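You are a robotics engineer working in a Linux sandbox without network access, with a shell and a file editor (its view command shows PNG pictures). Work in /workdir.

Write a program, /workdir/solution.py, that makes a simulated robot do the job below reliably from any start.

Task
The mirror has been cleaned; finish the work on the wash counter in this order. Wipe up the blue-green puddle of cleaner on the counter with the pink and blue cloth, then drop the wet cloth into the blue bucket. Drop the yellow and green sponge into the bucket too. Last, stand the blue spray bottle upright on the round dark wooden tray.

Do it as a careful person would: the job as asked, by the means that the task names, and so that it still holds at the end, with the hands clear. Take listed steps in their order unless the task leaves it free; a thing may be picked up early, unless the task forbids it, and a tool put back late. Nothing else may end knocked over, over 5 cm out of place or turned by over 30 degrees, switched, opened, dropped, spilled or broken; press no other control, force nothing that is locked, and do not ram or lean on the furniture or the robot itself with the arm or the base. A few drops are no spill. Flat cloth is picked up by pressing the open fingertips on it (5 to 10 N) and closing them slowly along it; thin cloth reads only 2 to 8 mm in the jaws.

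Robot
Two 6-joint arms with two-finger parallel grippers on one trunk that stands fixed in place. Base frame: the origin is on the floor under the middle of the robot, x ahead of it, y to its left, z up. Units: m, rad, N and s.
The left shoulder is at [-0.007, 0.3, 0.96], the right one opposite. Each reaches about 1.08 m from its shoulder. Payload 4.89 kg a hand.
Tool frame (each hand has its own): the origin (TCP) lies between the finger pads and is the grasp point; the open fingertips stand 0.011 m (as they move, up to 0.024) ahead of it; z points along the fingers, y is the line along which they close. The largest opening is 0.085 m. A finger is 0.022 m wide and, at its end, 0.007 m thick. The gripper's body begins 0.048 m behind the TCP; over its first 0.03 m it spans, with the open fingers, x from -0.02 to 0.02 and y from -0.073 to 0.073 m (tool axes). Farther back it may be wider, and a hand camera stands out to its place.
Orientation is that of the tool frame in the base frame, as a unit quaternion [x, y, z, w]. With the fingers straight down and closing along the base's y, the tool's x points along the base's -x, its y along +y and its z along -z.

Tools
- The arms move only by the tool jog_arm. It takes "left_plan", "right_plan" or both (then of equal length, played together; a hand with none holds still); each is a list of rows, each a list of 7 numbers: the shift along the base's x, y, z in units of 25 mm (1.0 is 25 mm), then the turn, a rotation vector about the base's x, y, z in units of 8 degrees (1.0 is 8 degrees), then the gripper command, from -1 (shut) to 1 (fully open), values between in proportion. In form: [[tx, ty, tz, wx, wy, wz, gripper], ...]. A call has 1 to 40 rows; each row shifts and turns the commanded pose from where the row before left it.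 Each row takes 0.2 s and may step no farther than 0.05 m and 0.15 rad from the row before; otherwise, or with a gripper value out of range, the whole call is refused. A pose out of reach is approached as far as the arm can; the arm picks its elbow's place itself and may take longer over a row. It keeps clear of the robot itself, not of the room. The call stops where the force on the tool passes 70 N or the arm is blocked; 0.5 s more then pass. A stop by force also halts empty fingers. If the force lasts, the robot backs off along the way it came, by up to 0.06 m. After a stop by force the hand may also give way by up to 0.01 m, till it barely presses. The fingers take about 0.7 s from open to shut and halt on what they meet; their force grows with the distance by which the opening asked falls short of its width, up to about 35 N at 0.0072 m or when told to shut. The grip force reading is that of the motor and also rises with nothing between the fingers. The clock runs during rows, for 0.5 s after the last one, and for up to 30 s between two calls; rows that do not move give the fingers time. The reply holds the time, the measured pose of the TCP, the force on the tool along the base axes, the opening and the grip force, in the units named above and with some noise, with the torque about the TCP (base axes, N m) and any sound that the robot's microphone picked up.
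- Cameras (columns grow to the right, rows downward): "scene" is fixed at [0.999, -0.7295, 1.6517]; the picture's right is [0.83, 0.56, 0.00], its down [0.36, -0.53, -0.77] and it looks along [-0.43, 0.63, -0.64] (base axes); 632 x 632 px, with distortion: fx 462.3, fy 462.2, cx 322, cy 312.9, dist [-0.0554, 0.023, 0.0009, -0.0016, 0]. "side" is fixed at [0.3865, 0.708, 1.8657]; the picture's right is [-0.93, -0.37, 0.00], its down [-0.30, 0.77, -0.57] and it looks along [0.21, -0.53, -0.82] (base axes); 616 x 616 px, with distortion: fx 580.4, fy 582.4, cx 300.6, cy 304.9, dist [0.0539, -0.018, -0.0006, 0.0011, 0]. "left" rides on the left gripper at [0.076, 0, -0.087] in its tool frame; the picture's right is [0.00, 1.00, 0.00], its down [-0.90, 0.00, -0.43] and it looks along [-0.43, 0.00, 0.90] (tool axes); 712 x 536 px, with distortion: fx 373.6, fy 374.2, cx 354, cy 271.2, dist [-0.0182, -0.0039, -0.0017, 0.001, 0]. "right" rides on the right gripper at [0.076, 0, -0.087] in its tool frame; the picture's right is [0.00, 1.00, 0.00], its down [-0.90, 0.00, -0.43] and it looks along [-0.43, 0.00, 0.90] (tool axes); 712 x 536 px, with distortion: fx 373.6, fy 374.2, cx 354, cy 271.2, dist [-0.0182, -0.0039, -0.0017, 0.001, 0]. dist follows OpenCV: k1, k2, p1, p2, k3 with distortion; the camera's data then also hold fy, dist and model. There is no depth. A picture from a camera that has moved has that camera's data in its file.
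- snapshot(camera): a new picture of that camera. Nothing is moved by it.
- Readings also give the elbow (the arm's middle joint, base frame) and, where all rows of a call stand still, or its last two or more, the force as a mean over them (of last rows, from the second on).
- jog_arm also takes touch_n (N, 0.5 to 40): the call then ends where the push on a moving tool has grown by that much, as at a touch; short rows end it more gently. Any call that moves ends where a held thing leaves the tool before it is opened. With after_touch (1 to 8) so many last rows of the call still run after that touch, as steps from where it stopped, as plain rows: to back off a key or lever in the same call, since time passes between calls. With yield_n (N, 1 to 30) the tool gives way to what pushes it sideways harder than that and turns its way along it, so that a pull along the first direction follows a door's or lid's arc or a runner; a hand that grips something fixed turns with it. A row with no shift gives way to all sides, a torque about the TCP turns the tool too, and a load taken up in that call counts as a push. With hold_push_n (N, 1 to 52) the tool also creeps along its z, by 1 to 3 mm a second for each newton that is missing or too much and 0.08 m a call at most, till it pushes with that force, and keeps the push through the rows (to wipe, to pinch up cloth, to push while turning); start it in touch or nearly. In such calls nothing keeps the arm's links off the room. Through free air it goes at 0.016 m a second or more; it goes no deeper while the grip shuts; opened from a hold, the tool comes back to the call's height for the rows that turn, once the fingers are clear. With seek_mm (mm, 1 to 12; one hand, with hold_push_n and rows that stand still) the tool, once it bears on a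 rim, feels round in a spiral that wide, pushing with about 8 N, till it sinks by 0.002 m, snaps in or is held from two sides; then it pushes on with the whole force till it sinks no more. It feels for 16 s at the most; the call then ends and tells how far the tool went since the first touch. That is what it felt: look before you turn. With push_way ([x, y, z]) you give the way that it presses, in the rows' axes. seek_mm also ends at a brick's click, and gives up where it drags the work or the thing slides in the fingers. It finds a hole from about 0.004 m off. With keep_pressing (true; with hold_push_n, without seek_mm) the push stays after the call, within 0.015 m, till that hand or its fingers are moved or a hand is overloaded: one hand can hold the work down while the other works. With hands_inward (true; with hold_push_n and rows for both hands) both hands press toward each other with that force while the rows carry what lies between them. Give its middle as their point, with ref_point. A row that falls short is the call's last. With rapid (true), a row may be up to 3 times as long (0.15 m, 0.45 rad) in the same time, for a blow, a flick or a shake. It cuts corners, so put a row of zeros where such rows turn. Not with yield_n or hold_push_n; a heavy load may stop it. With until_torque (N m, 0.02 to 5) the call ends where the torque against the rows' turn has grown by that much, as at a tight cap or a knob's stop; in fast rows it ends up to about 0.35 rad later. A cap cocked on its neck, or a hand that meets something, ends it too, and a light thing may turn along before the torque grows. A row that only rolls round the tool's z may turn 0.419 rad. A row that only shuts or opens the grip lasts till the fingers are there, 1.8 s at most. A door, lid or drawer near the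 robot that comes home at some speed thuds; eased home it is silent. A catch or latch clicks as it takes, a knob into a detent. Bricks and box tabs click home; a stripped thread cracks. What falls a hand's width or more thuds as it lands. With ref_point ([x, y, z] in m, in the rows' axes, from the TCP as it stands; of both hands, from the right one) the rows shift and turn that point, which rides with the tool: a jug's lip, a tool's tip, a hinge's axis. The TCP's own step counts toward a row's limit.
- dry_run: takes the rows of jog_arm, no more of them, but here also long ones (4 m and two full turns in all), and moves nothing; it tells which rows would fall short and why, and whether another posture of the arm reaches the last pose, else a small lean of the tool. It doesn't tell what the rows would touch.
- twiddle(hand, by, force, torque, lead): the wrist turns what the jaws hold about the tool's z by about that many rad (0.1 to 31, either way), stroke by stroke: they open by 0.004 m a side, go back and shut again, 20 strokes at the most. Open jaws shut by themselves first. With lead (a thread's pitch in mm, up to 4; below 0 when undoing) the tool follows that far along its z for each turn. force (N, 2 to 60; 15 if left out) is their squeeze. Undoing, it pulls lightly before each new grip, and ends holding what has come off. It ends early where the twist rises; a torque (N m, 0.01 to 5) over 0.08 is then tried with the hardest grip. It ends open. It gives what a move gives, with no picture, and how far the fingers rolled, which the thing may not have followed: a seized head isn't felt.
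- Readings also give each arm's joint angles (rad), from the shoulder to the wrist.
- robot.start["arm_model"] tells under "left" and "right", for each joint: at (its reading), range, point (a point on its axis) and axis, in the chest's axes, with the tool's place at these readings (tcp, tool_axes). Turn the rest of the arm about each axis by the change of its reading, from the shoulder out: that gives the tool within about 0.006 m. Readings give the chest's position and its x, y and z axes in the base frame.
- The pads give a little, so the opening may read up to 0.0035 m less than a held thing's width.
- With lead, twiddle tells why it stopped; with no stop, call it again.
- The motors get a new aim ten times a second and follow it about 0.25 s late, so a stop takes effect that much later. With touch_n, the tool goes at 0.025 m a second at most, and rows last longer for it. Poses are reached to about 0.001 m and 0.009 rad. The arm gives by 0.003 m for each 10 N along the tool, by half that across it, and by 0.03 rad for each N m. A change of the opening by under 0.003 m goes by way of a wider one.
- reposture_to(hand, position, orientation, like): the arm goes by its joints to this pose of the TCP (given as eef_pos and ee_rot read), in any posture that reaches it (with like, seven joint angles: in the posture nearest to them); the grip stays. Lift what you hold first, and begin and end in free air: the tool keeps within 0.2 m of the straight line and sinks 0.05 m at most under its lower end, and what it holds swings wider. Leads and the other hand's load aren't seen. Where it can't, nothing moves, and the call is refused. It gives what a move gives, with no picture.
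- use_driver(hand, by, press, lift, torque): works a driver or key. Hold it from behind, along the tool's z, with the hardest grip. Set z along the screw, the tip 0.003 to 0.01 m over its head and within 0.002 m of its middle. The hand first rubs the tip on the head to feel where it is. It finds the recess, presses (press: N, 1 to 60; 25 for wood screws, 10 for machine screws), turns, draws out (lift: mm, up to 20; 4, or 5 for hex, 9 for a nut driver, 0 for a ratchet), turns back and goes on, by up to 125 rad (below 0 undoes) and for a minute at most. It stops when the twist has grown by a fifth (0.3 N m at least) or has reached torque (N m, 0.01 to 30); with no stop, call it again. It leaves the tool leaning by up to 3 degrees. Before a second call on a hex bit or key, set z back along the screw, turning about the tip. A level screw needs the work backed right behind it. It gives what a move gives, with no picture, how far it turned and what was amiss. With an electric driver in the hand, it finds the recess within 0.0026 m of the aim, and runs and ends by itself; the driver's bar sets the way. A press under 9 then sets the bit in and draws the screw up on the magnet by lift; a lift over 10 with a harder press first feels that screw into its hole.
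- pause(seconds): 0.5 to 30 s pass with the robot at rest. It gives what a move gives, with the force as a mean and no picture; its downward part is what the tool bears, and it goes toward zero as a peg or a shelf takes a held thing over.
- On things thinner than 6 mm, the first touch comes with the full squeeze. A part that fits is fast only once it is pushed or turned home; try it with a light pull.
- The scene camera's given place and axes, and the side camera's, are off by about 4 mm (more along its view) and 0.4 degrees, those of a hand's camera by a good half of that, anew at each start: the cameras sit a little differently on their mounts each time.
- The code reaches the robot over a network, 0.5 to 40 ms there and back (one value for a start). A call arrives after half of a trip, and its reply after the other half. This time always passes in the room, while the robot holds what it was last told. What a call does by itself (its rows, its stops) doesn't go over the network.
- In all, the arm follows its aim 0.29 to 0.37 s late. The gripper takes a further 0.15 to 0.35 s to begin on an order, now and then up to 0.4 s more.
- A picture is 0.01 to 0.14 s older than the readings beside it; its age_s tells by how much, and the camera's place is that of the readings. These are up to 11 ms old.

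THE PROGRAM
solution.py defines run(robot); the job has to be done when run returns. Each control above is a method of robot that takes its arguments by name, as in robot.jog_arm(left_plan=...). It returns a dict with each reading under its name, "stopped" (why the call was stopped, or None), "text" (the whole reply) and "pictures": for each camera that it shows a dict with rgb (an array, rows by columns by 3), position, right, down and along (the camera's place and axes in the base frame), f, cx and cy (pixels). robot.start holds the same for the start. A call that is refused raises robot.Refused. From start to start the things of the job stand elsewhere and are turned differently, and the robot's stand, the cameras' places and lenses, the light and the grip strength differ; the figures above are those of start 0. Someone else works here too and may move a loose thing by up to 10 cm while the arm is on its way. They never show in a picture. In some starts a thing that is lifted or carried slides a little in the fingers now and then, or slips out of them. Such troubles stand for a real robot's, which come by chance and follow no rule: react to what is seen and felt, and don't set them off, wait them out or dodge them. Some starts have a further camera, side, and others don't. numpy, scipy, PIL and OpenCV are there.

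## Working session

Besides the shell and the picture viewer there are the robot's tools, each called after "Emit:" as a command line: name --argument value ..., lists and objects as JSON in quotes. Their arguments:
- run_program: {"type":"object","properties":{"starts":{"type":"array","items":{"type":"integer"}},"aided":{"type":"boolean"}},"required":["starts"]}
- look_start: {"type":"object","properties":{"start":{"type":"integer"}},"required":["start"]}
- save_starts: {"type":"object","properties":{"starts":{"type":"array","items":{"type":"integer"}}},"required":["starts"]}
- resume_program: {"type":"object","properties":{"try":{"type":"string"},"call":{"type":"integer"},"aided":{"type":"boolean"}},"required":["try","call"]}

Start 0 reads:
clock: 0.0
left_eef_pos: [0.378, 0.0883, 1.2958]
left_ee_rot: [0.0, 1.0, 0.0, 0.0]
left_wrist_force: [0.6, -0.3, 0.3]
left_wrist_torque: [0.02, -0.01, 0.01]
left_gripper_width: 0.085
left_gripper_force: 0.0
left_joint angles: [0.511, -0.051, 0.0, 1.218, 1.169, 1.571, 0.511]
left_elbow: [0.0358, 0.4255, 1.3848]
right_eef_pos: [0.3769, -0.2879, 1.3093]
right_ee_rot: [0.0, 1.0, 0.0, 0.0]
right_wrist_force: [-0.3, 0.1, 0.1]
right_wrist_torque: [0.01, 0.0, -0.02]
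right_gripper_width: 0.0851
right_gripper_force: 0.1
right_joint angles: [-0.005, -0.309, 0.0, 1.384, 1.075, 1.571, -0.005]
right_elbow: [-0.0702, -0.4102, 1.3634]
chest position: [-0.0001, -0.0, 0.9598]
chest axes: [[1.0, 0.0, 0.0], [0.0, 1.0, 0.0], [0.0, 0.0, 1.0]]
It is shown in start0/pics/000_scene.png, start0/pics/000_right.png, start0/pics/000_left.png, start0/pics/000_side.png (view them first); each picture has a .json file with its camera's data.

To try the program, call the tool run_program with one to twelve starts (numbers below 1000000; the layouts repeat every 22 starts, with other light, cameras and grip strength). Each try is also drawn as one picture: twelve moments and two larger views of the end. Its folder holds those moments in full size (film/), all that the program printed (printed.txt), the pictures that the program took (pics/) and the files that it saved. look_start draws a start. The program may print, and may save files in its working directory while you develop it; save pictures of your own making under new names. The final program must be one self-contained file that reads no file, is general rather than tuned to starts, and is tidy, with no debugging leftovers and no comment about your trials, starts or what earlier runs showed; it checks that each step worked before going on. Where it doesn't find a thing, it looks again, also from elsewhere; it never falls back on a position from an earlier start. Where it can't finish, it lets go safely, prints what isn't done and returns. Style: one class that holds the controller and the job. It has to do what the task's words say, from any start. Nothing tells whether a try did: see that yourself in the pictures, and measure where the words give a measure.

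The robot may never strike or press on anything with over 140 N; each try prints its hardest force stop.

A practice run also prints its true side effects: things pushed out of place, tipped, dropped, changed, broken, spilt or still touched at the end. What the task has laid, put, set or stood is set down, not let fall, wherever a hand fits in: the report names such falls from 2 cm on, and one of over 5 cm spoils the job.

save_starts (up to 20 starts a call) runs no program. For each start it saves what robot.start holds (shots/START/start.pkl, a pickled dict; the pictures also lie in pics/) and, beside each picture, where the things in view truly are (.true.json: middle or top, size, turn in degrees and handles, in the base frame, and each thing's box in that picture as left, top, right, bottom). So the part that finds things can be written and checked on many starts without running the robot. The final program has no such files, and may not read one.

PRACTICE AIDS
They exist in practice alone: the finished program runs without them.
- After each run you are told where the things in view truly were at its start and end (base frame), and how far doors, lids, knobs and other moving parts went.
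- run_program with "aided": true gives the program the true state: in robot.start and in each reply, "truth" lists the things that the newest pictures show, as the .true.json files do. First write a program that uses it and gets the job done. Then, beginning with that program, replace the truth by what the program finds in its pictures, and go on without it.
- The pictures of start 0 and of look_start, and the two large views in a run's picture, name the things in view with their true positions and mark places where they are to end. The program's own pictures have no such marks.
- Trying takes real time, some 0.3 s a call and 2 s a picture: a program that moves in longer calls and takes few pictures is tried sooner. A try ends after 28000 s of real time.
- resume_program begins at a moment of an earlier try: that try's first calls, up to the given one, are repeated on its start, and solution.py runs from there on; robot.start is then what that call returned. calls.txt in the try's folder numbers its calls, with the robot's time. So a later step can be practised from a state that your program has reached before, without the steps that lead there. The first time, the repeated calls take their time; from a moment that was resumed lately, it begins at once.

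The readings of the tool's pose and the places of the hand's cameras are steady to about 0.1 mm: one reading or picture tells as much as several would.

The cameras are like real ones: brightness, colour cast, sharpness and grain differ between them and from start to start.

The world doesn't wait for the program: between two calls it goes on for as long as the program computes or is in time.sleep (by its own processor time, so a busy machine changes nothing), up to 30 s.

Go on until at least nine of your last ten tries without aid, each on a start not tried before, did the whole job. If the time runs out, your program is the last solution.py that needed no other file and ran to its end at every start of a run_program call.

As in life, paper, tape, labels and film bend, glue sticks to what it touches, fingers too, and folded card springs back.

```bash
cd /workdir; ls -laR . | head -50; nproc; free -g; python3 -c "import cv2, scipy, numpy, sys; print(cv2.__version__, scipy.__version__, numpy.__version__, sys.version)"; pip list 2>/dev/null
```

```text
.:
total 16
drwxr-xr-x  4 agent agent 4096 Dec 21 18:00 .
drwxr-xr-x 22 root  root  4096 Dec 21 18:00 ..
drwxr-xr-x  2 agent agent 4096 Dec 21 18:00 pics
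drwxr-xr-x  3 agent agent 4096 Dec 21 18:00 start0

./pics:
total 8
drwxr-xr-x 2 agent agent 4096 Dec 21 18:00 .
drwxr-xr-x 4 agent agent 4096 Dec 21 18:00 ..

./start0:
total 12
drwxr-xr-x 3 agent agent 4096 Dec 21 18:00 .
drwxr-xr-x 4 agent agent 4096 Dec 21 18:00 ..
drwxr-xr-x 2 agent agent 4096 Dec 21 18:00 pics

./start0/pics:
total 1816
drwxr-xr-x 2 agent agent   4096 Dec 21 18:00 .
drwxr-xr-x 3 agent agent   4096 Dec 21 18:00 ..
-rw-r--r-- 1 agent agent    273 Jan  1  1970 000_left.json
-rw-r--r-- 1 agent agent 411596 Jan  1  1970 000_left.png
-rw-r--r-- 1 agent agent    277 Jan  1  1970 000_right.json
-rw-r--r-- 1 agent agent 411972 Jan  1  1970 000_right.png
-rw-r--r-- 1 agent agent    274 Jan  1  1970 000_scene.json
-rw-r--r-- 1 agent agent 532305 Jan  1  1970 000_scene.png
-rw-r--r-- 1 agent agent    274 Jan  1  1970 000_side.json
-rw-r--r-- 1 agent agent 473734 Jan  1  1970 000_side.png
2
               total        used        free      shared  buff/cache   available
Mem:               3           0           3           0           0           3
Swap:              0           0           0
4.12.0 1.16.1 2.3.5 3.13.15 (main, Aug  5 2026, 12:25:43) [GCC 15.3.0]
```

View /workdir/start0/pics/000_scene.png

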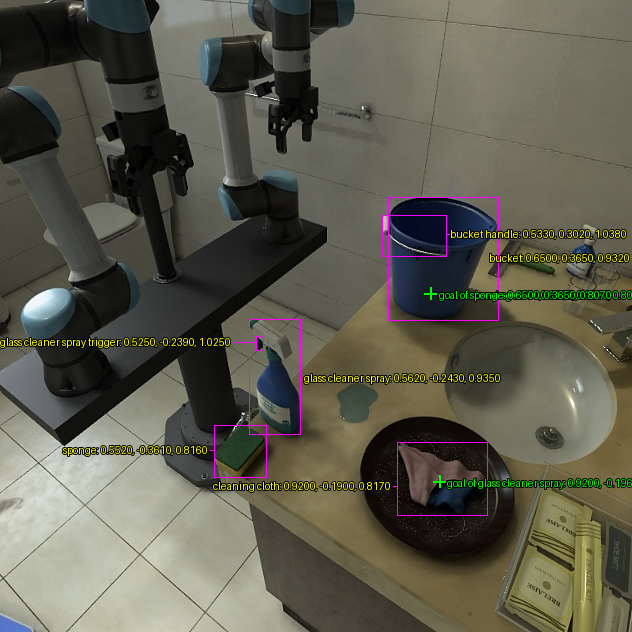

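View /workdir/start0/pics/000_side.png

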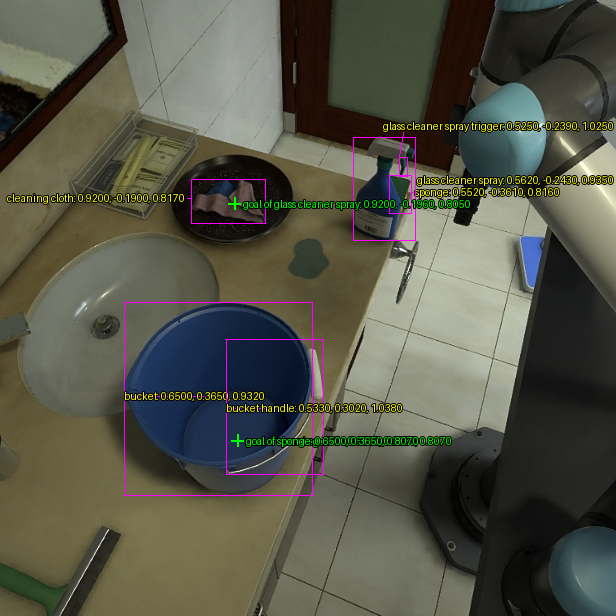

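View /workdir/start0/pics/000_left.png

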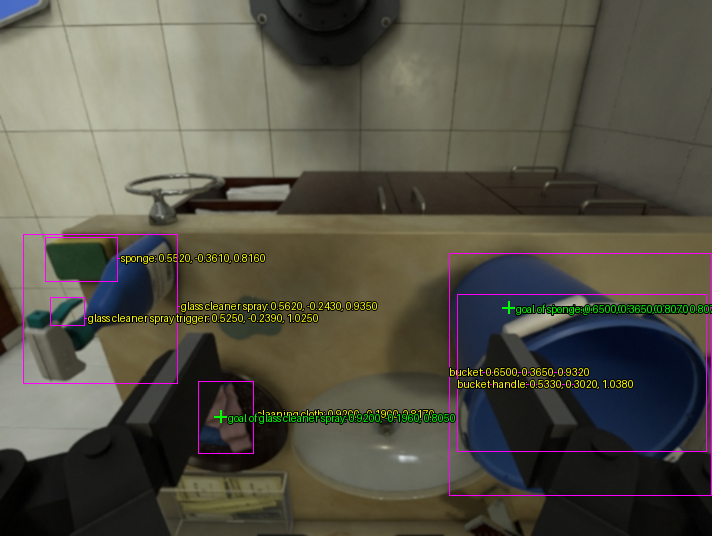

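View /workdir/start0/pics/000_right.png

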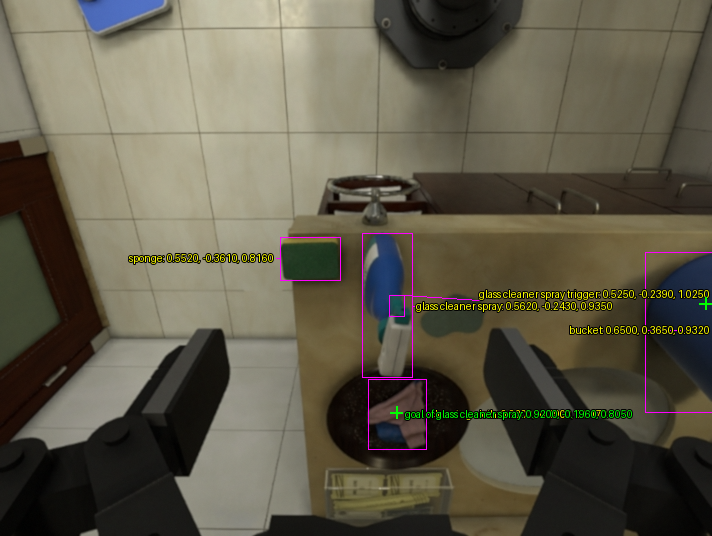

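Emit:
save_starts --starts '[0,1,2,3,4,5,6,7,8,9,10,11,12,13,14,15,16,17,18,19]'

```text
shots/0: start.pkl, pics/000_scene.true.json, pics/000_right.true.json, pics/000_left.true.json, pics/000_side.true.json
shots/1: start.pkl, pics/000_scene.true.json, pics/000_right.true.json, pics/000_left.true.json, pics/000_side.true.json
shots/2: start.pkl, pics/000_scene.true.json, pics/000_right.true.json, pics/000_left.true.json, pics/000_side.true.json
shots/3: start.pkl, pics/000_scene.true.json, pics/000_right.true.json, pics/000_left.true.json, pics/000_side.true.json
shots/4: start.pkl, pics/000_scene.true.json, pics/000_right.true.json, pics/000_left.true.json, pics/000_side.true.json
shots/5: start.pkl, pics/000_scene.true.json, pics/000_right.true.json, pics/000_left.true.json, pics/000_side.true.json
shots/6: start.pkl, pics/000_scene.true.json, pics/000_right.true.json, pics/000_left.true.json, pics/000_side.true.json
shots/7: start.pkl, pics/000_scene.true.json, pics/000_right.true.json, pics/000_left.true.json, pics/000_side.true.json
shots/8: start.pkl, pics/000_scene.true.json, pics/000_right.true.json, pics/000_left.true.json, pics/000_side.true.json
shots/9: start.pkl, pics/000_scene.true.json, pics/000_right.true.json, pics/000_left.true.json, pics/000_side.true.json
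shots/10: start.pkl, pics/000_scene.true.json, pics/000_right.true.json, pics/000_left.true.json, pics/000_side.true.json
shots/11: start.pkl, pics/000_scene.true.json, pics/000_right.true.json, pics/000_left.true.json, pics/000_side.true.json
shots/12: start.pkl, pics/000_scene.true.json, pics/000_right.true.json, pics/000_left.true.json, pics/000_side.true.json
shots/13: start.pkl, pics/000_scene.true.json, pics/000_right.true.json, pics/000_left.true.json, pics/000_side.true.json
shots/14: start.pkl, pics/000_scene.true.json, pics/000_right.true.json, pics/000_left.true.json, pics/000_side.true.json
shots/15: start.pkl, pics/000_scene.true.json, pics/000_right.true.json, pics/000_left.true.json, pics/000_side.true.json
shots/16: start.pkl, pics/000_scene.true.json, pics/000_right.true.json, pics/000_left.true.json, pics/000_side.true.json
shots/17: start.pkl, pics/000_scene.true.json, pics/000_right.true.json, pics/000_left.true.json, pics/000_side.true.json
shots/18: start.pkl, pics/000_scene.true.json, pics/000_right.true.json, pics/000_left.true.json, pics/000_side.true.json
shots/19: start.pkl, pics/000_scene.true.json, pics/000_right.true.json, pics/000_left.true.json, pics/000_side.true.json
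```

```bash
cd /workdir; cat start0/pics/*.json; ls shots | head -30; ls -R shots/0
```

```text
{"position": [0.3017, 0.0887, 1.3828], "right": [0.0006, 1.0, 0.0002], "down": [0.9018, -0.0006, 0.432], "along": [0.432, -0.0002, -0.9018], "f": 373.6, "cx": 354.0, "cy": 271.2, "fy": 374.2, "dist": [-0.0182, -0.0039, -0.0017, 0.001, 0], "model": "radial", "age_s": 0.018}{"position": [0.3015, -0.2887, 1.3961], "right": [0.0007, 1.0, -0.0001], "down": [0.9018, -0.0005, 0.4322], "along": [0.4322, -0.0005, -0.9018], "f": 373.6, "cx": 354.0, "cy": 271.2, "fy": 374.2, "dist": [-0.0182, -0.0039, -0.0017, 0.001, 0], "model": "radial", "age_s": 0.044}{"position": [0.999, -0.7295, 1.6517], "right": [0.8266, 0.5628, 0.0], "down": [0.3608, -0.5299, -0.7674], "along": [-0.432, 0.6343, -0.6411], "f": 462.3, "cx": 322.0, "cy": 312.9, "fy": 462.2, "dist": [-0.0554, 0.023, 0.0009, -0.0016, 0], "model": "radial", "age_s": 0.107}{"position": [0.3865, 0.708, 1.8657], "right": [-0.9306, -0.366, 0.0], "down": [-0.3017, 0.7672, -0.566], "along": [0.2072, -0.5268, -0.8244], "f": 580.4, "cx": 300.6, "cy": 304.9, "fy": 582.4, "dist": [0.0539, -0.018, -0.0006, 0.0011, 0], "model": "radial", "age_s": 0.098}0
1
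10
11
12
13
14
15
16
17
18
19
2
3
4
5
6
7
8
9
shots/0:
pics
start.pkl

shots/0/pics:
000_left.json
000_left.png
000_left.true.json
000_right.json
000_right.png
000_right.true.json
000_scene.json
000_scene.png
000_scene.true.json
000_side.json
000_side.png
000_side.true.json
```

```bash
cd /workdir; cat shots/0/pics/000_scene.true.json; echo; python3 -c "
import pickle
d=pickle.load(open('shots/0/start.pkl','rb'))
for k,v in d.items():
    if k=='pictures':
        for c,p in v.items():
            print(c,{kk:(vv if kk!='rgb' else vv.shape) for kk,vv in p.items()})
    else: print(k,':',v)
"
```

```text
{"time_s": 0.0, "things": [{"name": "cleaning cloth", "centre": [0.92, -0.19, 0.817], "corners": [[0.986, -0.23, 0.81], [1.0, -0.134, 0.807], [0.821, -0.157, 0.813], [0.897, -0.256, 0.821]], "top_z": 0.834, "box": [397, 442, 487, 515]}, {"name": "bucket", "centre": [0.65, 0.365, 0.932], "size": [0.28, 0.276, 0.265], "yaw": -62.0, "tilt": 0, "foot_top_z": [0.8, 1.065], "box": [388, 197, 498, 320]}, {"name": "sponge", "centre": [0.552, -0.361, 0.816], "corners": [[0.583, -0.405, 0.817], [0.581, -0.315, 0.829], [0.521, -0.317, 0.803], [0.523, -0.407, 0.803]], "top_z": 0.832, "box": [214, 425, 266, 477]}, {"name": "glass cleaner spray", "centre": [0.562, -0.243, 0.935], "size": [0.111, 0.058, 0.27], "yaw": -6.0, "tilt": 0, "foot_top_z": [0.8, 1.07], "box": [249, 319, 300, 434]}, {"name": "round tray", "top": [0.92, -0.196, 0.805], "size": [0.17, 0.17], "yaw": -177.0}, {"name": "glass cleaner spray trigger", "centre": [0.525, -0.239, 1.025], "handles": [[0.518, -0.238, 1.02]], "moves": "turns", "axis": [-0.11, -0.99, 0.0], "pivot": [0.529, -0.239, 1.048], "now": -0.0, "shut_open": [0.0, 20.0], "box": [256, 336, 263, 350]}, {"name": "bucket handle", "centre": [0.533, 0.302, 1.038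], "handles": [[0.522, 0.296, 1.037]], "moves": "turns", "axis": [0.48, -0.88, 0.0], "pivot": [0.65, 0.365, 1.045], "now": 93.0, "shut_open": [93.0, -93.0], "box": [382, 215, 446, 256]}]}
stopped : None
text : clock: 0.0
left_eef_pos: [0.378, 0.0883, 1.2958]
left_ee_rot: [0.0, 1.0, 0.0, 0.0]
left_wrist_force: [0.6, -0.3, 0.3]
left_wrist_torque: [0.02, -0.01, 0.01]
left_gripper_width: 0.085
left_gripper_force: 0.0
left_joint angles: [0.511, -0.051, 0.0, 1.218, 1.169, 1.571, 0.511]
left_elbow: [0.0358, 0.4255, 1.3848]
right_eef_pos: [0.3769, -0.2879, 1.3093]
right_ee_rot: [0.0, 1.0, 0.0, 0.0]
right_wrist_force: [-0.3, 0.1, 0.1]
right_wrist_torque: [0.01, 0.0, -0.02]
right_gripper_width: 0.0851
right_gripper_force: 0.1
right_joint angles: [-0.005, -0.309, 0.0, 1.384, 1.075, 1.571, -0.005]
right_elbow: [-0.0702, -0.4102, 1.3634]
chest position: [-0.0001, -0.0, 0.9598]
chest axes: [[1.0, 0.0, 0.0], [0.0, 1.0, 0.0], [0.0, 0.0, 1.0]]
clock : 0.0
left_eef_pos : [0.378, 0.0883, 1.2958]
left_ee_rot : [0.0, 1.0, 0.0, 0.0]
left_wrist_force : [0.6, -0.3, 0.3]
left_wrist_torque : [0.02, -0.01, 0.01]
left_gripper_width : 0.085
left_gripper_force : 0.0
left_joint angles : [0.511, -0.051, 0.0, 1.218, 1.169, 1.571, 0.511]
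left_elbow : [0.0358, 0.4255, 1.3848]
right_eef_pos : [0.3769, -0.2879, 1.3093]
right_ee_rot : [0.0, 1.0, 0.0, 0.0]
right_wrist_force : [-0.3, 0.1, 0.1]
right_wrist_torque : [0.01, 0.0, -0.02]
right_gripper_width : 0.0851
right_gripper_force : 0.1
right_joint angles : [-0.005, -0.309, 0.0, 1.384, 1.075, 1.571, -0.005]
right_elbow : [-0.0702, -0.4102, 1.3634]
chest position : [-0.0001, -0.0, 0.9598]
chest axes : [[1.0, 0.0, 0.0], [0.0, 1.0, 0.0], [0.0, 0.0, 1.0]]
scene {'position': array([ 0.999 , -0.7295,  1.6517]), 'right': array([0.8266, 0.5628, 0.    ]), 'down': array([ 0.3608, -0.5299, -0.7674]), 'along': array([-0.432 ,  0.6343, -0.6411]), 'f': 462.3, 'cx': 322.0, 'cy': 312.9, 'fy': 462.2, 'dist': array([-0.0554,  0.023 ,  0.0009, -0.0016,  0.    ]), 'model': 'radial', 'age_s': 0.107, 'rgb': (632, 632, 3)}
right {'position': array([ 0.3015, -0.2887,  1.3961]), 'right': array([ 7.e-04,  1.e+00, -1.e-04]), 'down': array([ 9.018e-01, -5.000e-04,  4.322e-01]), 'along': array([ 4.322e-01, -5.000e-04, -9.018e-01]), 'f': 373.6, 'cx': 354.0, 'cy': 271.2, 'fy': 374.2, 'dist': array([-0.0182, -0.0039, -0.0017,  0.001 ,  0.    ]), 'model': 'radial', 'age_s': 0.044, 'rgb': (536, 712, 3)}
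left {'position': array([0.3017, 0.0887, 1.3828]), 'right': array([6.e-04, 1.e+00, 2.e-04]), 'down': array([ 9.018e-01, -6.000e-04,  4.320e-01]), 'along': array([ 4.320e-01, -2.000e-04, -9.018e-01]), 'f': 373.6, 'cx': 354.0, 'cy': 271.2, 'fy': 374.2, 'dist': array([-0.0182, -0.0039, -0.0017,  0.001 ,  0.    ]), 'model': 'radial', 'age_s': 0.018, 'rgb': (536, 712, 3)}
side {'position': array([0.3865, 0.708 , 1.8657]), 'right': array([-0.9306, -0.366 ,  0.    ]), 'down': array([-0.3017,  0.7672, -0.566 ]), 'along': array([ 0.2072, -0.5268, -0.8244]), 'f': 580.4, 'cx': 300.6, 'cy': 304.9, 'fy': 582.4, 'dist': array([ 0.0539, -0.018 , -0.0006,  0.0011,  0.    ]), 'model': 'radial', 'age_s': 0.098, 'rgb': (616, 616, 3)}
arm_model : {'left': {'at': [0.51068, -0.05009, 0.0, 1.21876, 1.16867, 1.5708, 0.51068], 'range': [[-2.96706, 2.96706], [-1.65806, 1.95477], [0.0, 0.0], [0.03491, 2.86234], [-1.15192, 4.76475], [-2.96706, 2.96706], [-3.05433, 3.05433]], 'point': [[0.06, 0.42, 0.0], [-0.0075, 0.2996, 0.0], [-0.0075, 0.2996, 0.0], [0.038, 0.4243, 0.4245], [0.3527, 0.2479, 0.5779], [0.2907, 0.1371, 0.5779], [0.3779, 0.0883, 0.4779]], 'axis': [[0.0, 0.0, -1.0], [0.4888, 0.8724, 0.0], [0.0, 0.0, 0.0], [0.4888, 0.8724, 0.0], [-0.4888, -0.8724, 0.0], [0.8724, -0.4888, -0.0001], [0.0001, 0.0, 1.0]], 'slides': [False, False, False, False, False, False, False], 'tcp': [0.3779, 0.0883, 0.3358], 'tool_axes': [[-1.0, 0.0, 0.0001], [0.0, 1.0, 0.0], [-0.0001, 0.0, -1.0]]}, 'right': {'at': [-0.00576, -0.30823, 0.0, 1.38405, 1.07582, 1.57115, -0.00576], 'range': [[-2.96706, 2.96706], [-1.65806, 1.95477], [0.0, 0.0], [0.03491, 2.86234], [-1.15192, 4.76475], [-2.96706, 2.96706], [-3.05433, 3.05433]], 'point': [[0.06, -0.42, 0.0], [0.0608, -0.282, 0.0], [0.0608, -0.282, 0.0], [-0.0689, -0.4123, 0.405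], [0.2761, -0.4143, 0.5912], [0.2768, -0.2873, 0.5912], [0.3768, -0.2879, 0.4912]], 'axis': [[0.0, 0.0, 1.0], [0.0058, 1.0, 0.0], [0.0, 0.0, 0.0], [0.0058, 1.0, 0.0], [-0.0058, -1.0, 0.0], [-1.0, 0.0058, -0.0001], [0.0001, -0.0003, -1.0]], 'slides': [False, False, False, False, False, False, False], 'tcp': [0.3768, -0.2879, 0.3492], 'tool_axes': [[-1.0, 0.0, -0.0001], [0.0, 1.0, -0.0003], [0.0001, -0.0003, -1.0]]}}
```

Emit:
save_starts --starts '[20,21,22,23,24,25,26,27,28,29,30,31,32,33,34,35,36,37,38,39]'

```text
shots/20: start.pkl, pics/000_scene.true.json, pics/000_right.true.json, pics/000_left.true.json, pics/000_side.true.json
shots/21: start.pkl, pics/000_scene.true.json, pics/000_right.true.json, pics/000_left.true.json, pics/000_side.true.json
shots/22: start.pkl, pics/000_scene.true.json, pics/000_right.true.json, pics/000_left.true.json, pics/000_side.true.json
shots/23: start.pkl, pics/000_scene.true.json, pics/000_right.true.json, pics/000_left.true.json, pics/000_side.true.json
shots/24: start.pkl, pics/000_scene.true.json, pics/000_right.true.json, pics/000_left.true.json, pics/000_side.true.json
shots/25: start.pkl, pics/000_scene.true.json, pics/000_right.true.json, pics/000_left.true.json, pics/000_side.true.json
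shots/26: start.pkl, pics/000_scene.true.json, pics/000_right.true.json, pics/000_left.true.json, pics/000_side.true.json
shots/27: start.pkl, pics/000_scene.true.json, pics/000_right.true.json, pics/000_left.true.json, pics/000_side.true.json
shots/28: start.pkl, pics/000_scene.true.json, pics/000_right.true.json, pics/000_left.true.json, pics/000_side.true.json
shots/29: start.pkl, pics/000_scene.true.json, pics/000_right.true.json, pics/000_left.true.json, pics/000_side.true.json
shots/30: start.pkl, pics/000_scene.true.json, pics/000_right.true.json, pics/000_left.true.json, pics/000_side.true.json
shots/31: start.pkl, pics/000_scene.true.json, pics/000_right.true.json, pics/000_left.true.json, pics/000_side.true.json
shots/32: start.pkl, pics/000_scene.true.json, pics/000_right.true.json, pics/000_left.true.json, pics/000_side.true.json
shots/33: start.pkl, pics/000_scene.true.json, pics/000_right.true.json, pics/000_left.true.json, pics/000_side.true.json
shots/34: start.pkl, pics/000_scene.true.json, pics/000_right.true.json, pics/000_left.true.json, pics/000_side.true.json
shots/35: start.pkl, pics/000_scene.true.json, pics/000_right.true.json, pics/000_left.true.json, pics/000_side.true.json
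shots/36: start.pkl, pics/000_scene.true.json, pics/000_right.true.json, pics/000_left.true.json, pics/000_side.true.json
shots/37: start.pkl, pics/000_scene.true.json, pics/000_right.true.json, pics/000_left.true.json, pics/000_side.true.json
shots/38: start.pkl, pics/000_scene.true.json, pics/000_right.true.json, pics/000_left.true.json, pics/000_side.true.json
shots/39: start.pkl, pics/000_scene.true.json, pics/000_right.true.json, pics/000_left.true.json, pics/000_side.true.json
```

```bash
cd /workdir; mkdir -p dev view; cat > dev/summ.py <<'E'
import pickle, json, glob, numpy as np
for s in range(40):
    d=pickle.load(open(f'shots/{s}/start.pkl','rb'))
    T={}
    for f in glob.glob(f'shots/{s}/pics/*.true.json'):
        for t in json.load(open(f))['things']: T[t['name']]=t
    g=lambda n,k:T.get(n,{}).get(k)
    print(s, list(d['pictures']), 'chest',d['chest position'], 'L',d['left_eef_pos'],'R',d['right_eef_pos'])
    print('   cloth',g('cleaning cloth','centre'),g('cleaning cloth','top_z'),'bucket',g('bucket','centre'),g('bucket','yaw'),g('bucket','size'),'sponge',g('sponge','centre'),'spray',g('glass cleaner spray','centre'),g('glass cleaner spray','yaw'),g('glass cleaner spray','size'),'tray',g('round tray','top'), set(T)-{'cleaning cloth','bucket','sponge','glass cleaner spray','round tray','glass cleaner spray trigger','bucket handle'})
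E
python3 dev/summ.py
cat > dev/mont.py <<'E'
import sys, cv2, numpy as np
def mont(files,out,cols,size=None,labels=None):
    ims=[]
    for i,f in enumerate(files):
        im=cv2.imread(f) if isinstance(f,str) else f
        if size: im=cv2.resize(im,size,interpolation=cv2.INTER_AREA)
        im=im.copy()
        if labels: cv2.putText(im,str(labels[i]),(4,18),0,0.6,(0,255,255),2)
        ims.append(im)
    while len(ims)%cols: ims.append(np.zeros_like(ims[0]))
    cv2.imwrite(out,np.vstack([np.hstack(ims[i:i+cols]) for i in range(0,len(ims),cols)]))
E
python3 -c "
import sys; sys.path.insert(0,'dev')
from mont import *
for k,r in enumerate([range(0,12),range(12,24)]):
    mont([f'shots/{s}/pics/000_scene.png' for s in r],f'view/scene{k}.png',4,(480,480),list(r))
"
```

```text
0 ['scene', 'right', 'left', 'side'] chest [-0.0001, -0.0, 0.9598] L [0.378, 0.0883, 1.2958] R [0.3769, -0.2879, 1.3093]
   cloth [0.92, -0.19, 0.817] 0.834 bucket [0.65, 0.365, 0.932] -62.0 [0.28, 0.276, 0.265] sponge [0.552, -0.361, 0.816] spray [0.562, -0.243, 0.935] -6.0 [0.111, 0.058, 0.27] tray [0.92, -0.196, 0.805] set()
1 ['scene', 'right', 'left', 'side'] chest [-0.0, -0.0001, 0.96] L [0.3688, 0.1212, 1.2559] R [0.3539, -0.1595, 1.29]
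   cloth [0.886, -0.146, 0.818] 0.835 bucket [0.603, 0.409, 0.932] 20.0 [0.28, 0.276, 0.265] sponge [0.507, -0.04, 0.816] spray [0.64, -0.225, 0.935] -6.0 [0.111, 0.058, 0.27] tray [0.892, -0.145, 0.805] set()
2 ['scene', 'right', 'left', 'side'] chest [-0.0001, 0.0, 0.9599] L [0.3757, 0.0973, 1.2561] R [0.386, -0.2754, 1.3159]
   cloth [0.886, -0.195, 0.818] 0.835 bucket [0.627, 0.246, 0.932] -29.0 [0.28, 0.276, 0.265] sponge [0.534, -0.309, 0.816] spray [0.63, -0.307, 0.935] -90.0 [0.111, 0.058, 0.27] tray [0.892, -0.195, 0.805] set()
3 ['scene', 'right', 'left', 'side'] chest [0.0, 0.0, 0.9601] L [0.4357, 0.1869, 1.256] R [0.368, -0.1236, 1.3134]
   cloth [0.886, -0.096, 0.818] 0.835 bucket [0.638, 0.352, 0.932] 175.0 [0.28, 0.276, 0.265] sponge [0.513, -0.048, 0.816] spray [0.631, -0.175, 0.935] 122.0 [0.111, 0.058, 0.27] tray [0.892, -0.095, 0.805] set()
4 ['scene', 'right', 'left', 'side'] chest [-0.0001, -0.0001, 0.9601] L [0.3526, 0.1618, 1.2916] R [0.4264, -0.2068, 1.256]
   cloth [0.872, -0.154, 0.817] 0.834 bucket [0.601, 0.381, 0.932] 41.0 [0.28, 0.276, 0.265] sponge [0.616, -0.251, 0.816] spray [0.67, -0.125, 0.935] -95.0 [0.111, 0.058, 0.27] tray [0.878, -0.154, 0.805] set()
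5 ['scene', 'right', 'left', 'side'] chest [-0.0002, 0.0001, 0.96] L [0.3753, 0.099, 1.2559] R [0.3395, -0.1871, 1.33]
   cloth [0.936, -0.146, 0.818] 0.835 bucket [0.669, 0.303, 0.932] 163.0 [0.28, 0.276, 0.265] sponge [0.574, -0.138, 0.816] spray [0.573, -0.292, 0.935] -89.0 [0.111, 0.058, 0.27] tray [0.942, -0.145, 0.805] set()
6 ['scene', 'right', 'left', 'side'] chest [-0.0, 0.0003, 0.9599] L [0.3787, 0.0845, 1.2562] R [0.4747, -0.2981, 1.2557]
   cloth [0.886, -0.145, 0.818] 0.835 bucket [0.57, 0.392, 0.932] -90.0 [0.28, 0.276, 0.265] sponge [0.592, -0.173, 0.816] spray [0.639, -0.287, 0.935] -171.0 [0.111, 0.058, 0.27] tray [0.892, -0.145, 0.805] set()
7 ['scene', 'right', 'left', 'side'] chest [0.0001, -0.0, 0.9598] L [0.3847, 0.0511, 1.2559] R [0.3318, -0.2006, 1.3334]
   cloth [0.908, -0.241, 0.817] 0.834 bucket [0.678, 0.173, 0.932] -148.0 [0.28, 0.276, 0.265] sponge [0.551, -0.307, 0.816] spray [0.672, -0.224, 0.935] 114.0 [0.111, 0.058, 0.27] tray [0.909, -0.235, 0.805] set()
8 ['scene', 'right', 'left', 'side'] chest [-0.0001, -0.0001, 0.9601] L [0.3777, 0.0892, 1.3017] R [0.3842, -0.2782, 1.3374]
   cloth [0.869, -0.154, 0.817] 0.834 bucket [0.613, 0.22, 0.932] -118.0 [0.28, 0.276, 0.265] sponge [0.521, -0.245, 0.816] spray [0.647, -0.172, 0.935] 93.0 [0.111, 0.058, 0.27] tray [0.875, -0.154, 0.805] set()
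9 ['scene', 'right', 'left', 'side'] chest [0.0001, -0.0001, 0.9602] L [0.3776, 0.0879, 1.3149] R [0.3558, -0.1554, 1.3064]
   cloth [0.88, -0.11, 0.817] 0.834 bucket [0.593, 0.341, 0.932] -95.0 [0.28, 0.276, 0.265] sponge [0.644, -0.171, 0.816] spray [0.656, -0.296, 0.935] 131.0 [0.111, 0.058, 0.27] tray [0.88, -0.116, 0.805] set()
10 ['scene', 'right', 'left', 'side'] chest [-0.0002, -0.0001, 0.96] L [0.3697, 0.1182, 1.256] R [0.3987, -0.2568, 1.2987]
   cloth [0.936, -0.145, 0.818] 0.835 bucket [0.672, 0.232, 0.932] -178.0 [0.28, 0.276, 0.265] sponge [0.596, -0.143, 0.816] spray [0.663, -0.299, 0.935] -132.0 [0.111, 0.058, 0.27] tray [0.942, -0.145, 0.805] set()
11 ['scene', 'right', 'left', 'side'] chest [0.0001, 0.0, 0.96] L [0.3703, 0.1169, 1.2974] R [0.4421, -0.3444, 1.2801]
   cloth [0.886, -0.145, 0.818] 0.835 bucket [0.575, 0.198, 0.932] 177.0 [0.28, 0.276, 0.265] sponge [0.524, -0.309, 0.816] spray [0.67, -0.286, 0.935] -54.0 [0.111, 0.058, 0.27] tray [0.892, -0.145, 0.805] set()
12 ['scene', 'right', 'left', 'side'] chest [-0.0001, 0.0001, 0.96] L [0.3766, 0.0932, 1.2562] R [0.3839, -0.2784, 1.2933]
   cloth [0.869, -0.164, 0.817] 0.834 bucket [0.62, 0.219, 0.932] 79.0 [0.28, 0.276, 0.265] sponge [0.512, -0.142, 0.816] spray [0.569, -0.307, 0.935] -105.0 [0.111, 0.058, 0.27] tray [0.869, -0.17, 0.805] set()
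13 ['scene', 'right', 'left', 'side'] chest [0.0001, 0.0, 0.9601] L [0.3708, 0.1146, 1.3297] R [0.4149, -0.2298, 1.2558]
   cloth [0.836, -0.146, 0.818] 0.835 bucket [0.589, 0.188, 0.932] -174.0 [0.28, 0.276, 0.265] sponge [0.449, -0.273, 0.816] spray [0.583, -0.168, 0.935] 152.0 [0.111, 0.058, 0.27] tray [0.842, -0.145, 0.805] set()
14 ['scene', 'right', 'left', 'side'] chest [0.0, -0.0, 0.96] L [0.3821, 0.0672, 1.2559] R [0.4143, -0.2307, 1.256]
   cloth [0.836, -0.196, 0.818] 0.835 bucket [0.557, 0.232, 0.932] 81.0 [0.28, 0.276, 0.265] sponge [0.463, -0.268, 0.816] spray [0.564, -0.266, 0.935] -98.0 [0.111, 0.058, 0.27] tray [0.842, -0.195, 0.805] set()
15 ['scene', 'right', 'left', 'side'] chest [0.0, -0.0001, 0.9599] L [0.3822, 0.0683, 1.256] R [0.3797, -0.284, 1.2896]
   cloth [0.902, -0.184, 0.817] 0.834 bucket [0.657, 0.372, 0.932] -133.0 [0.28, 0.276, 0.265] sponge [0.569, -0.314, 0.816] spray [0.638, -0.201, 0.935] -6.0 [0.111, 0.058, 0.27] tray [0.902, -0.19, 0.805] set()
16 ['scene', 'right', 'left', 'side'] chest [-0.0, 0.0, 0.96] L [0.3833, 0.0603, 1.2559] R [0.3363, -0.1928, 1.3429]
   cloth [0.886, -0.279, 0.817] 0.834 bucket [0.664, 0.318, 0.932] -62.0 [0.28, 0.276, 0.265] sponge [0.55, -0.172, 0.816] spray [0.554, -0.299, 0.935] -113.0 [0.111, 0.058, 0.27] tray [0.892, -0.279, 0.805] set()
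17 ['scene', 'right', 'left', 'side'] chest [0.0001, 0.0001, 0.9599] L [0.3819, 0.0682, 1.324] R [0.3414, -0.1849, 1.3222]
   cloth [0.886, -0.195, 0.818] 0.835 bucket [0.572, 0.391, 0.932] -4.0 [0.28, 0.276, 0.265] sponge [0.529, -0.292, 0.816] spray [0.671, -0.224, 0.935] -125.0 [0.111, 0.058, 0.27] tray [0.892, -0.195, 0.805] set()
18 ['scene', 'right', 'left', 'side'] chest [-0.0, -0.0002, 0.96] L [0.4274, 0.2056, 1.2559] R [0.4104, -0.2379, 1.2914]
   cloth [0.881, -0.092, 0.817] 0.834 bucket [0.611, 0.366, 0.932] 68.0 [0.28, 0.276, 0.265] sponge [0.519, -0.059, 0.816] spray [0.539, -0.23, 0.935] 53.0 [0.111, 0.058, 0.27] tray [0.881, -0.086, 0.805] set()
19 ['scene', 'right', 'left', 'side'] chest [-0.0, -0.0001, 0.96] L [0.3677, 0.1241, 1.3288] R [0.5127, -0.282, 1.2293]
   cloth [0.836, -0.145, 0.818] 0.835 bucket [0.536, 0.344, 0.932] -15.0 [0.28, 0.276, 0.265] sponge [0.468, -0.266, 0.816] spray [0.581, -0.293, 0.935] -97.0 [0.111, 0.058, 0.27] tray [0.842, -0.145, 0.805] set()
20 ['scene', 'right', 'left', 'side'] chest [-0.0, -0.0, 0.9598] L [0.3753, 0.0989, 1.31] R [0.4316, -0.1967, 1.2561]
   cloth [0.862, -0.077, 0.817] 0.834 bucket [0.604, 0.35, 0.932] -120.0 [0.28, 0.276, 0.265] sponge [0.596, -0.25, 0.816] spray [0.615, -0.123, 0.935] 103.0 [0.111, 0.058, 0.27] tray [0.862, -0.071, 0.805] set()
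21 ['scene', 'right', 'left', 'side'] chest [-0.0001, 0.0, 0.9599] L [0.3669, 0.1266, 1.2562] R [0.3466, -0.1747, 1.3248]
   cloth [0.886, -0.195, 0.818] 0.835 bucket [0.614, 0.324, 0.932] -53.0 [0.28, 0.276, 0.265] sponge [0.508, -0.036, 0.816] spray [0.673, -0.264, 0.935] -73.0 [0.111, 0.058, 0.27] tray [0.892, -0.195, 0.805] set()
22 ['scene', 'right', 'left', 'side'] chest [-0.0001, -0.0001, 0.96] L [0.3805, 0.0763, 1.2562] R [0.4233, -0.2146, 1.2562]
   cloth [0.92, -0.19, 0.817] 0.834 bucket [0.65, 0.365, 0.932] -62.0 [0.28, 0.276, 0.265] sponge [0.552, -0.361, 0.816] spray [0.561, -0.243, 0.935] -6.0 [0.111, 0.058, 0.27] tray [0.92, -0.196, 0.805] set()
23 ['scene', 'right', 'left', 'side'] chest [0.0001, 0.0001, 0.9599] L [0.366, 0.1286, 1.2847] R [0.4858, -0.28, 1.2558]
   cloth [0.886, -0.145, 0.818] 0.835 bucket [0.603, 0.409, 0.932] 20.0 [0.28, 0.276, 0.265] sponge [0.507, -0.04, 0.816] spray [0.641, -0.225, 0.935] -6.0 [0.111, 0.058, 0.27] tray [0.892, -0.145, 0.805] set()
24 ['scene', 'right', 'left', 'side'] chest [-0.0001, -0.0001, 0.96] L [0.3844, 0.0529, 1.256] R [0.4756, -0.2968, 1.2558]
   cloth [0.886, -0.195, 0.818] 0.835 bucket [0.627, 0.246, 0.932] -29.0 [0.28, 0.276, 0.265] sponge [0.534, -0.309, 0.816] spray [0.63, -0.307, 0.935] -90.0 [0.111, 0.058, 0.27] tray [0.892, -0.195, 0.805] set()
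25 ['scene', 'right', 'left', 'side'] chest [-0.0001, -0.0002, 0.9601] L [0.4388, 0.1801, 1.2562] R [0.4437, -0.1674, 1.2558]
   cloth [0.886, -0.096, 0.818] 0.835 bucket [0.638, 0.352, 0.932] 175.0 [0.28, 0.276, 0.265] sponge [0.513, -0.048, 0.816] spray [0.631, -0.175, 0.935] 122.0 [0.111, 0.058, 0.27] tray [0.892, -0.095, 0.805] set()
26 ['scene', 'right', 'left', 'side'] chest [-0.0001, 0.0001, 0.9598] L [0.372, 0.1108, 1.256] R [0.3325, -0.1995, 1.3161]
   cloth [0.872, -0.154, 0.817] 0.834 bucket [0.601, 0.381, 0.932] 41.0 [0.28, 0.276, 0.265] sponge [0.616, -0.251, 0.816] spray [0.67, -0.125, 0.935] -95.0 [0.111, 0.058, 0.27] tray [0.878, -0.154, 0.805] set()
27 ['scene', 'right', 'left', 'side'] chest [0.0, -0.0001, 0.96] L [0.4428, 0.17, 1.2558] R [0.3271, -0.2086, 1.325]
   cloth [0.936, -0.146, 0.818] 0.835 bucket [0.669, 0.303, 0.932] 163.0 [0.28, 0.276, 0.265] sponge [0.574, -0.138, 0.816] spray [0.573, -0.292, 0.935] -89.0 [0.111, 0.058, 0.27] tray [0.942, -0.145, 0.805] set()
28 ['scene', 'right', 'left', 'side'] chest [0.0, 0.0001, 0.9601] L [0.371, 0.1143, 1.2853] R [0.4132, -0.2327, 1.2865]
   cloth [0.886, -0.146, 0.818] 0.835 bucket [0.57, 0.392, 0.932] -90.0 [0.28, 0.276, 0.265] sponge [0.592, -0.173, 0.816] spray [0.639, -0.287, 0.935] -171.0 [0.111, 0.058, 0.27] tray [0.892, -0.145, 0.805] set()
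29 ['scene', 'right', 'left', 'side'] chest [-0.0, 0.0, 0.96] L [0.3765, 0.0935, 1.3129] R [0.4554, -0.3268, 1.279]
   cloth [0.908, -0.241, 0.817] 0.834 bucket [0.678, 0.173, 0.932] -148.0 [0.28, 0.276, 0.265] sponge [0.551, -0.307, 0.816] spray [0.672, -0.224, 0.935] 114.0 [0.111, 0.058, 0.27] tray [0.909, -0.235, 0.805] set()
30 ['scene', 'right', 'left', 'side'] chest [-0.0, -0.0, 0.96] L [0.3771, 0.0925, 1.256] R [0.3411, -0.1852, 1.3005]
   cloth [0.869, -0.154, 0.817] 0.834 bucket [0.613, 0.22, 0.932] -118.0 [0.28, 0.276, 0.265] sponge [0.521, -0.245, 0.816] spray [0.647, -0.172, 0.935] 93.0 [0.111, 0.058, 0.27] tray [0.875, -0.154, 0.805] set()
31 ['scene', 'right', 'left', 'side'] chest [-0.0001, 0.0, 0.96] L [0.3788, 0.0848, 1.2561] R [0.3412, -0.1845, 1.3291]
   cloth [0.88, -0.11, 0.817] 0.834 bucket [0.593, 0.341, 0.932] -95.0 [0.28, 0.276, 0.265] sponge [0.644, -0.171, 0.816] spray [0.656, -0.296, 0.935] 131.0 [0.111, 0.058, 0.27] tray [0.88, -0.116, 0.805] set()
32 ['scene', 'right', 'left', 'side'] chest [-0.0, -0.0, 0.9601] L [0.3726, 0.1084, 1.2992] R [0.4061, -0.245, 1.2924]
   cloth [0.936, -0.145, 0.818] 0.835 bucket [0.672, 0.232, 0.932] -178.0 [0.28, 0.276, 0.265] sponge [0.596, -0.143, 0.816] spray [0.663, -0.299, 0.935] -132.0 [0.111, 0.058, 0.27] tray [0.942, -0.145, 0.805] set()
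33 ['scene', 'right', 'left', 'side'] chest [-0.0, 0.0, 0.96] L [0.3813, 0.0726, 1.256] R [0.3327, -0.1993, 1.3353]
   cloth [0.886, -0.146, 0.818] 0.835 bucket [0.575, 0.198, 0.932] 177.0 [0.28, 0.276, 0.265] sponge [0.524, -0.309, 0.816] spray [0.669, -0.286, 0.935] -55.0 [0.111, 0.058, 0.27] tray [0.892, -0.145, 0.805] set()
34 ['scene', 'right', 'left', 'side'] chest [0.0001, 0.0, 0.9602] L [0.3814, 0.0709, 1.256] R [0.3866, -0.2745, 1.3031]
   cloth [0.869, -0.164, 0.817] 0.834 bucket [0.62, 0.219, 0.932] 79.0 [0.28, 0.276, 0.265] sponge [0.512, -0.142, 0.816] spray [0.569, -0.307, 0.935] -105.0 [0.111, 0.058, 0.27] tray [0.869, -0.17, 0.805] set()
35 ['scene', 'right', 'left', 'side'] chest [-0.0001, 0.0001, 0.9598] L [0.382, 0.0687, 1.256] R [0.332, -0.2005, 1.3314]
   cloth [0.836, -0.146, 0.818] 0.835 bucket [0.589, 0.188, 0.932] -174.0 [0.28, 0.276, 0.265] sponge [0.449, -0.273, 0.816] spray [0.583, -0.168, 0.935] 152.0 [0.111, 0.058, 0.27] tray [0.842, -0.145, 0.805] set()
36 ['scene', 'right', 'left', 'side'] chest [0.0, 0.0, 0.9601] L [0.373, 0.1073, 1.256] R [0.449, -0.3355, 1.2807]
   cloth [0.836, -0.196, 0.818] 0.835 bucket [0.557, 0.232, 0.932] 81.0 [0.28, 0.276, 0.265] sponge [0.463, -0.268, 0.816] spray [0.564, -0.266, 0.935] -98.0 [0.111, 0.058, 0.27] tray [0.842, -0.195, 0.805] set()
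37 ['scene', 'right', 'left', 'side'] chest [0.0002, -0.0002, 0.9599] L [0.3818, 0.0691, 1.2561] R [0.4017, -0.2519, 1.2798]
   cloth [0.902, -0.184, 0.817] 0.834 bucket [0.657, 0.372, 0.932] -133.0 [0.28, 0.276, 0.265] sponge [0.569, -0.314, 0.816] spray [0.638, -0.201, 0.935] -6.0 [0.111, 0.058, 0.27] tray [0.902, -0.19, 0.805] set()
38 ['scene', 'right', 'left', 'side'] chest [-0.0, -0.0002, 0.96] L [0.3771, 0.0913, 1.256] R [0.3822, -0.2808, 1.3123]
   cloth [0.886, -0.279, 0.817] 0.834 bucket [0.664, 0.318, 0.932] -62.0 [0.28, 0.276, 0.265] sponge [0.55, -0.172, 0.816] spray [0.554, -0.299, 0.935] -113.0 [0.111, 0.058, 0.27] tray [0.892, -0.279, 0.805] set()
39 ['scene', 'right', 'left', 'side'] chest [-0.0, -0.0, 0.96] L [0.3675, 0.1249, 1.2562] R [0.3463, -0.1754, 1.3172]
   cloth [0.886, -0.195, 0.818] 0.835 bucket [0.572, 0.391, 0.932] -4.0 [0.28, 0.276, 0.265] sponge [0.529, -0.292, 0.816] spray [0.671, -0.224, 0.935] -125.0 [0.111, 0.058, 0.27] tray [0.892, -0.195, 0.805] set()
```

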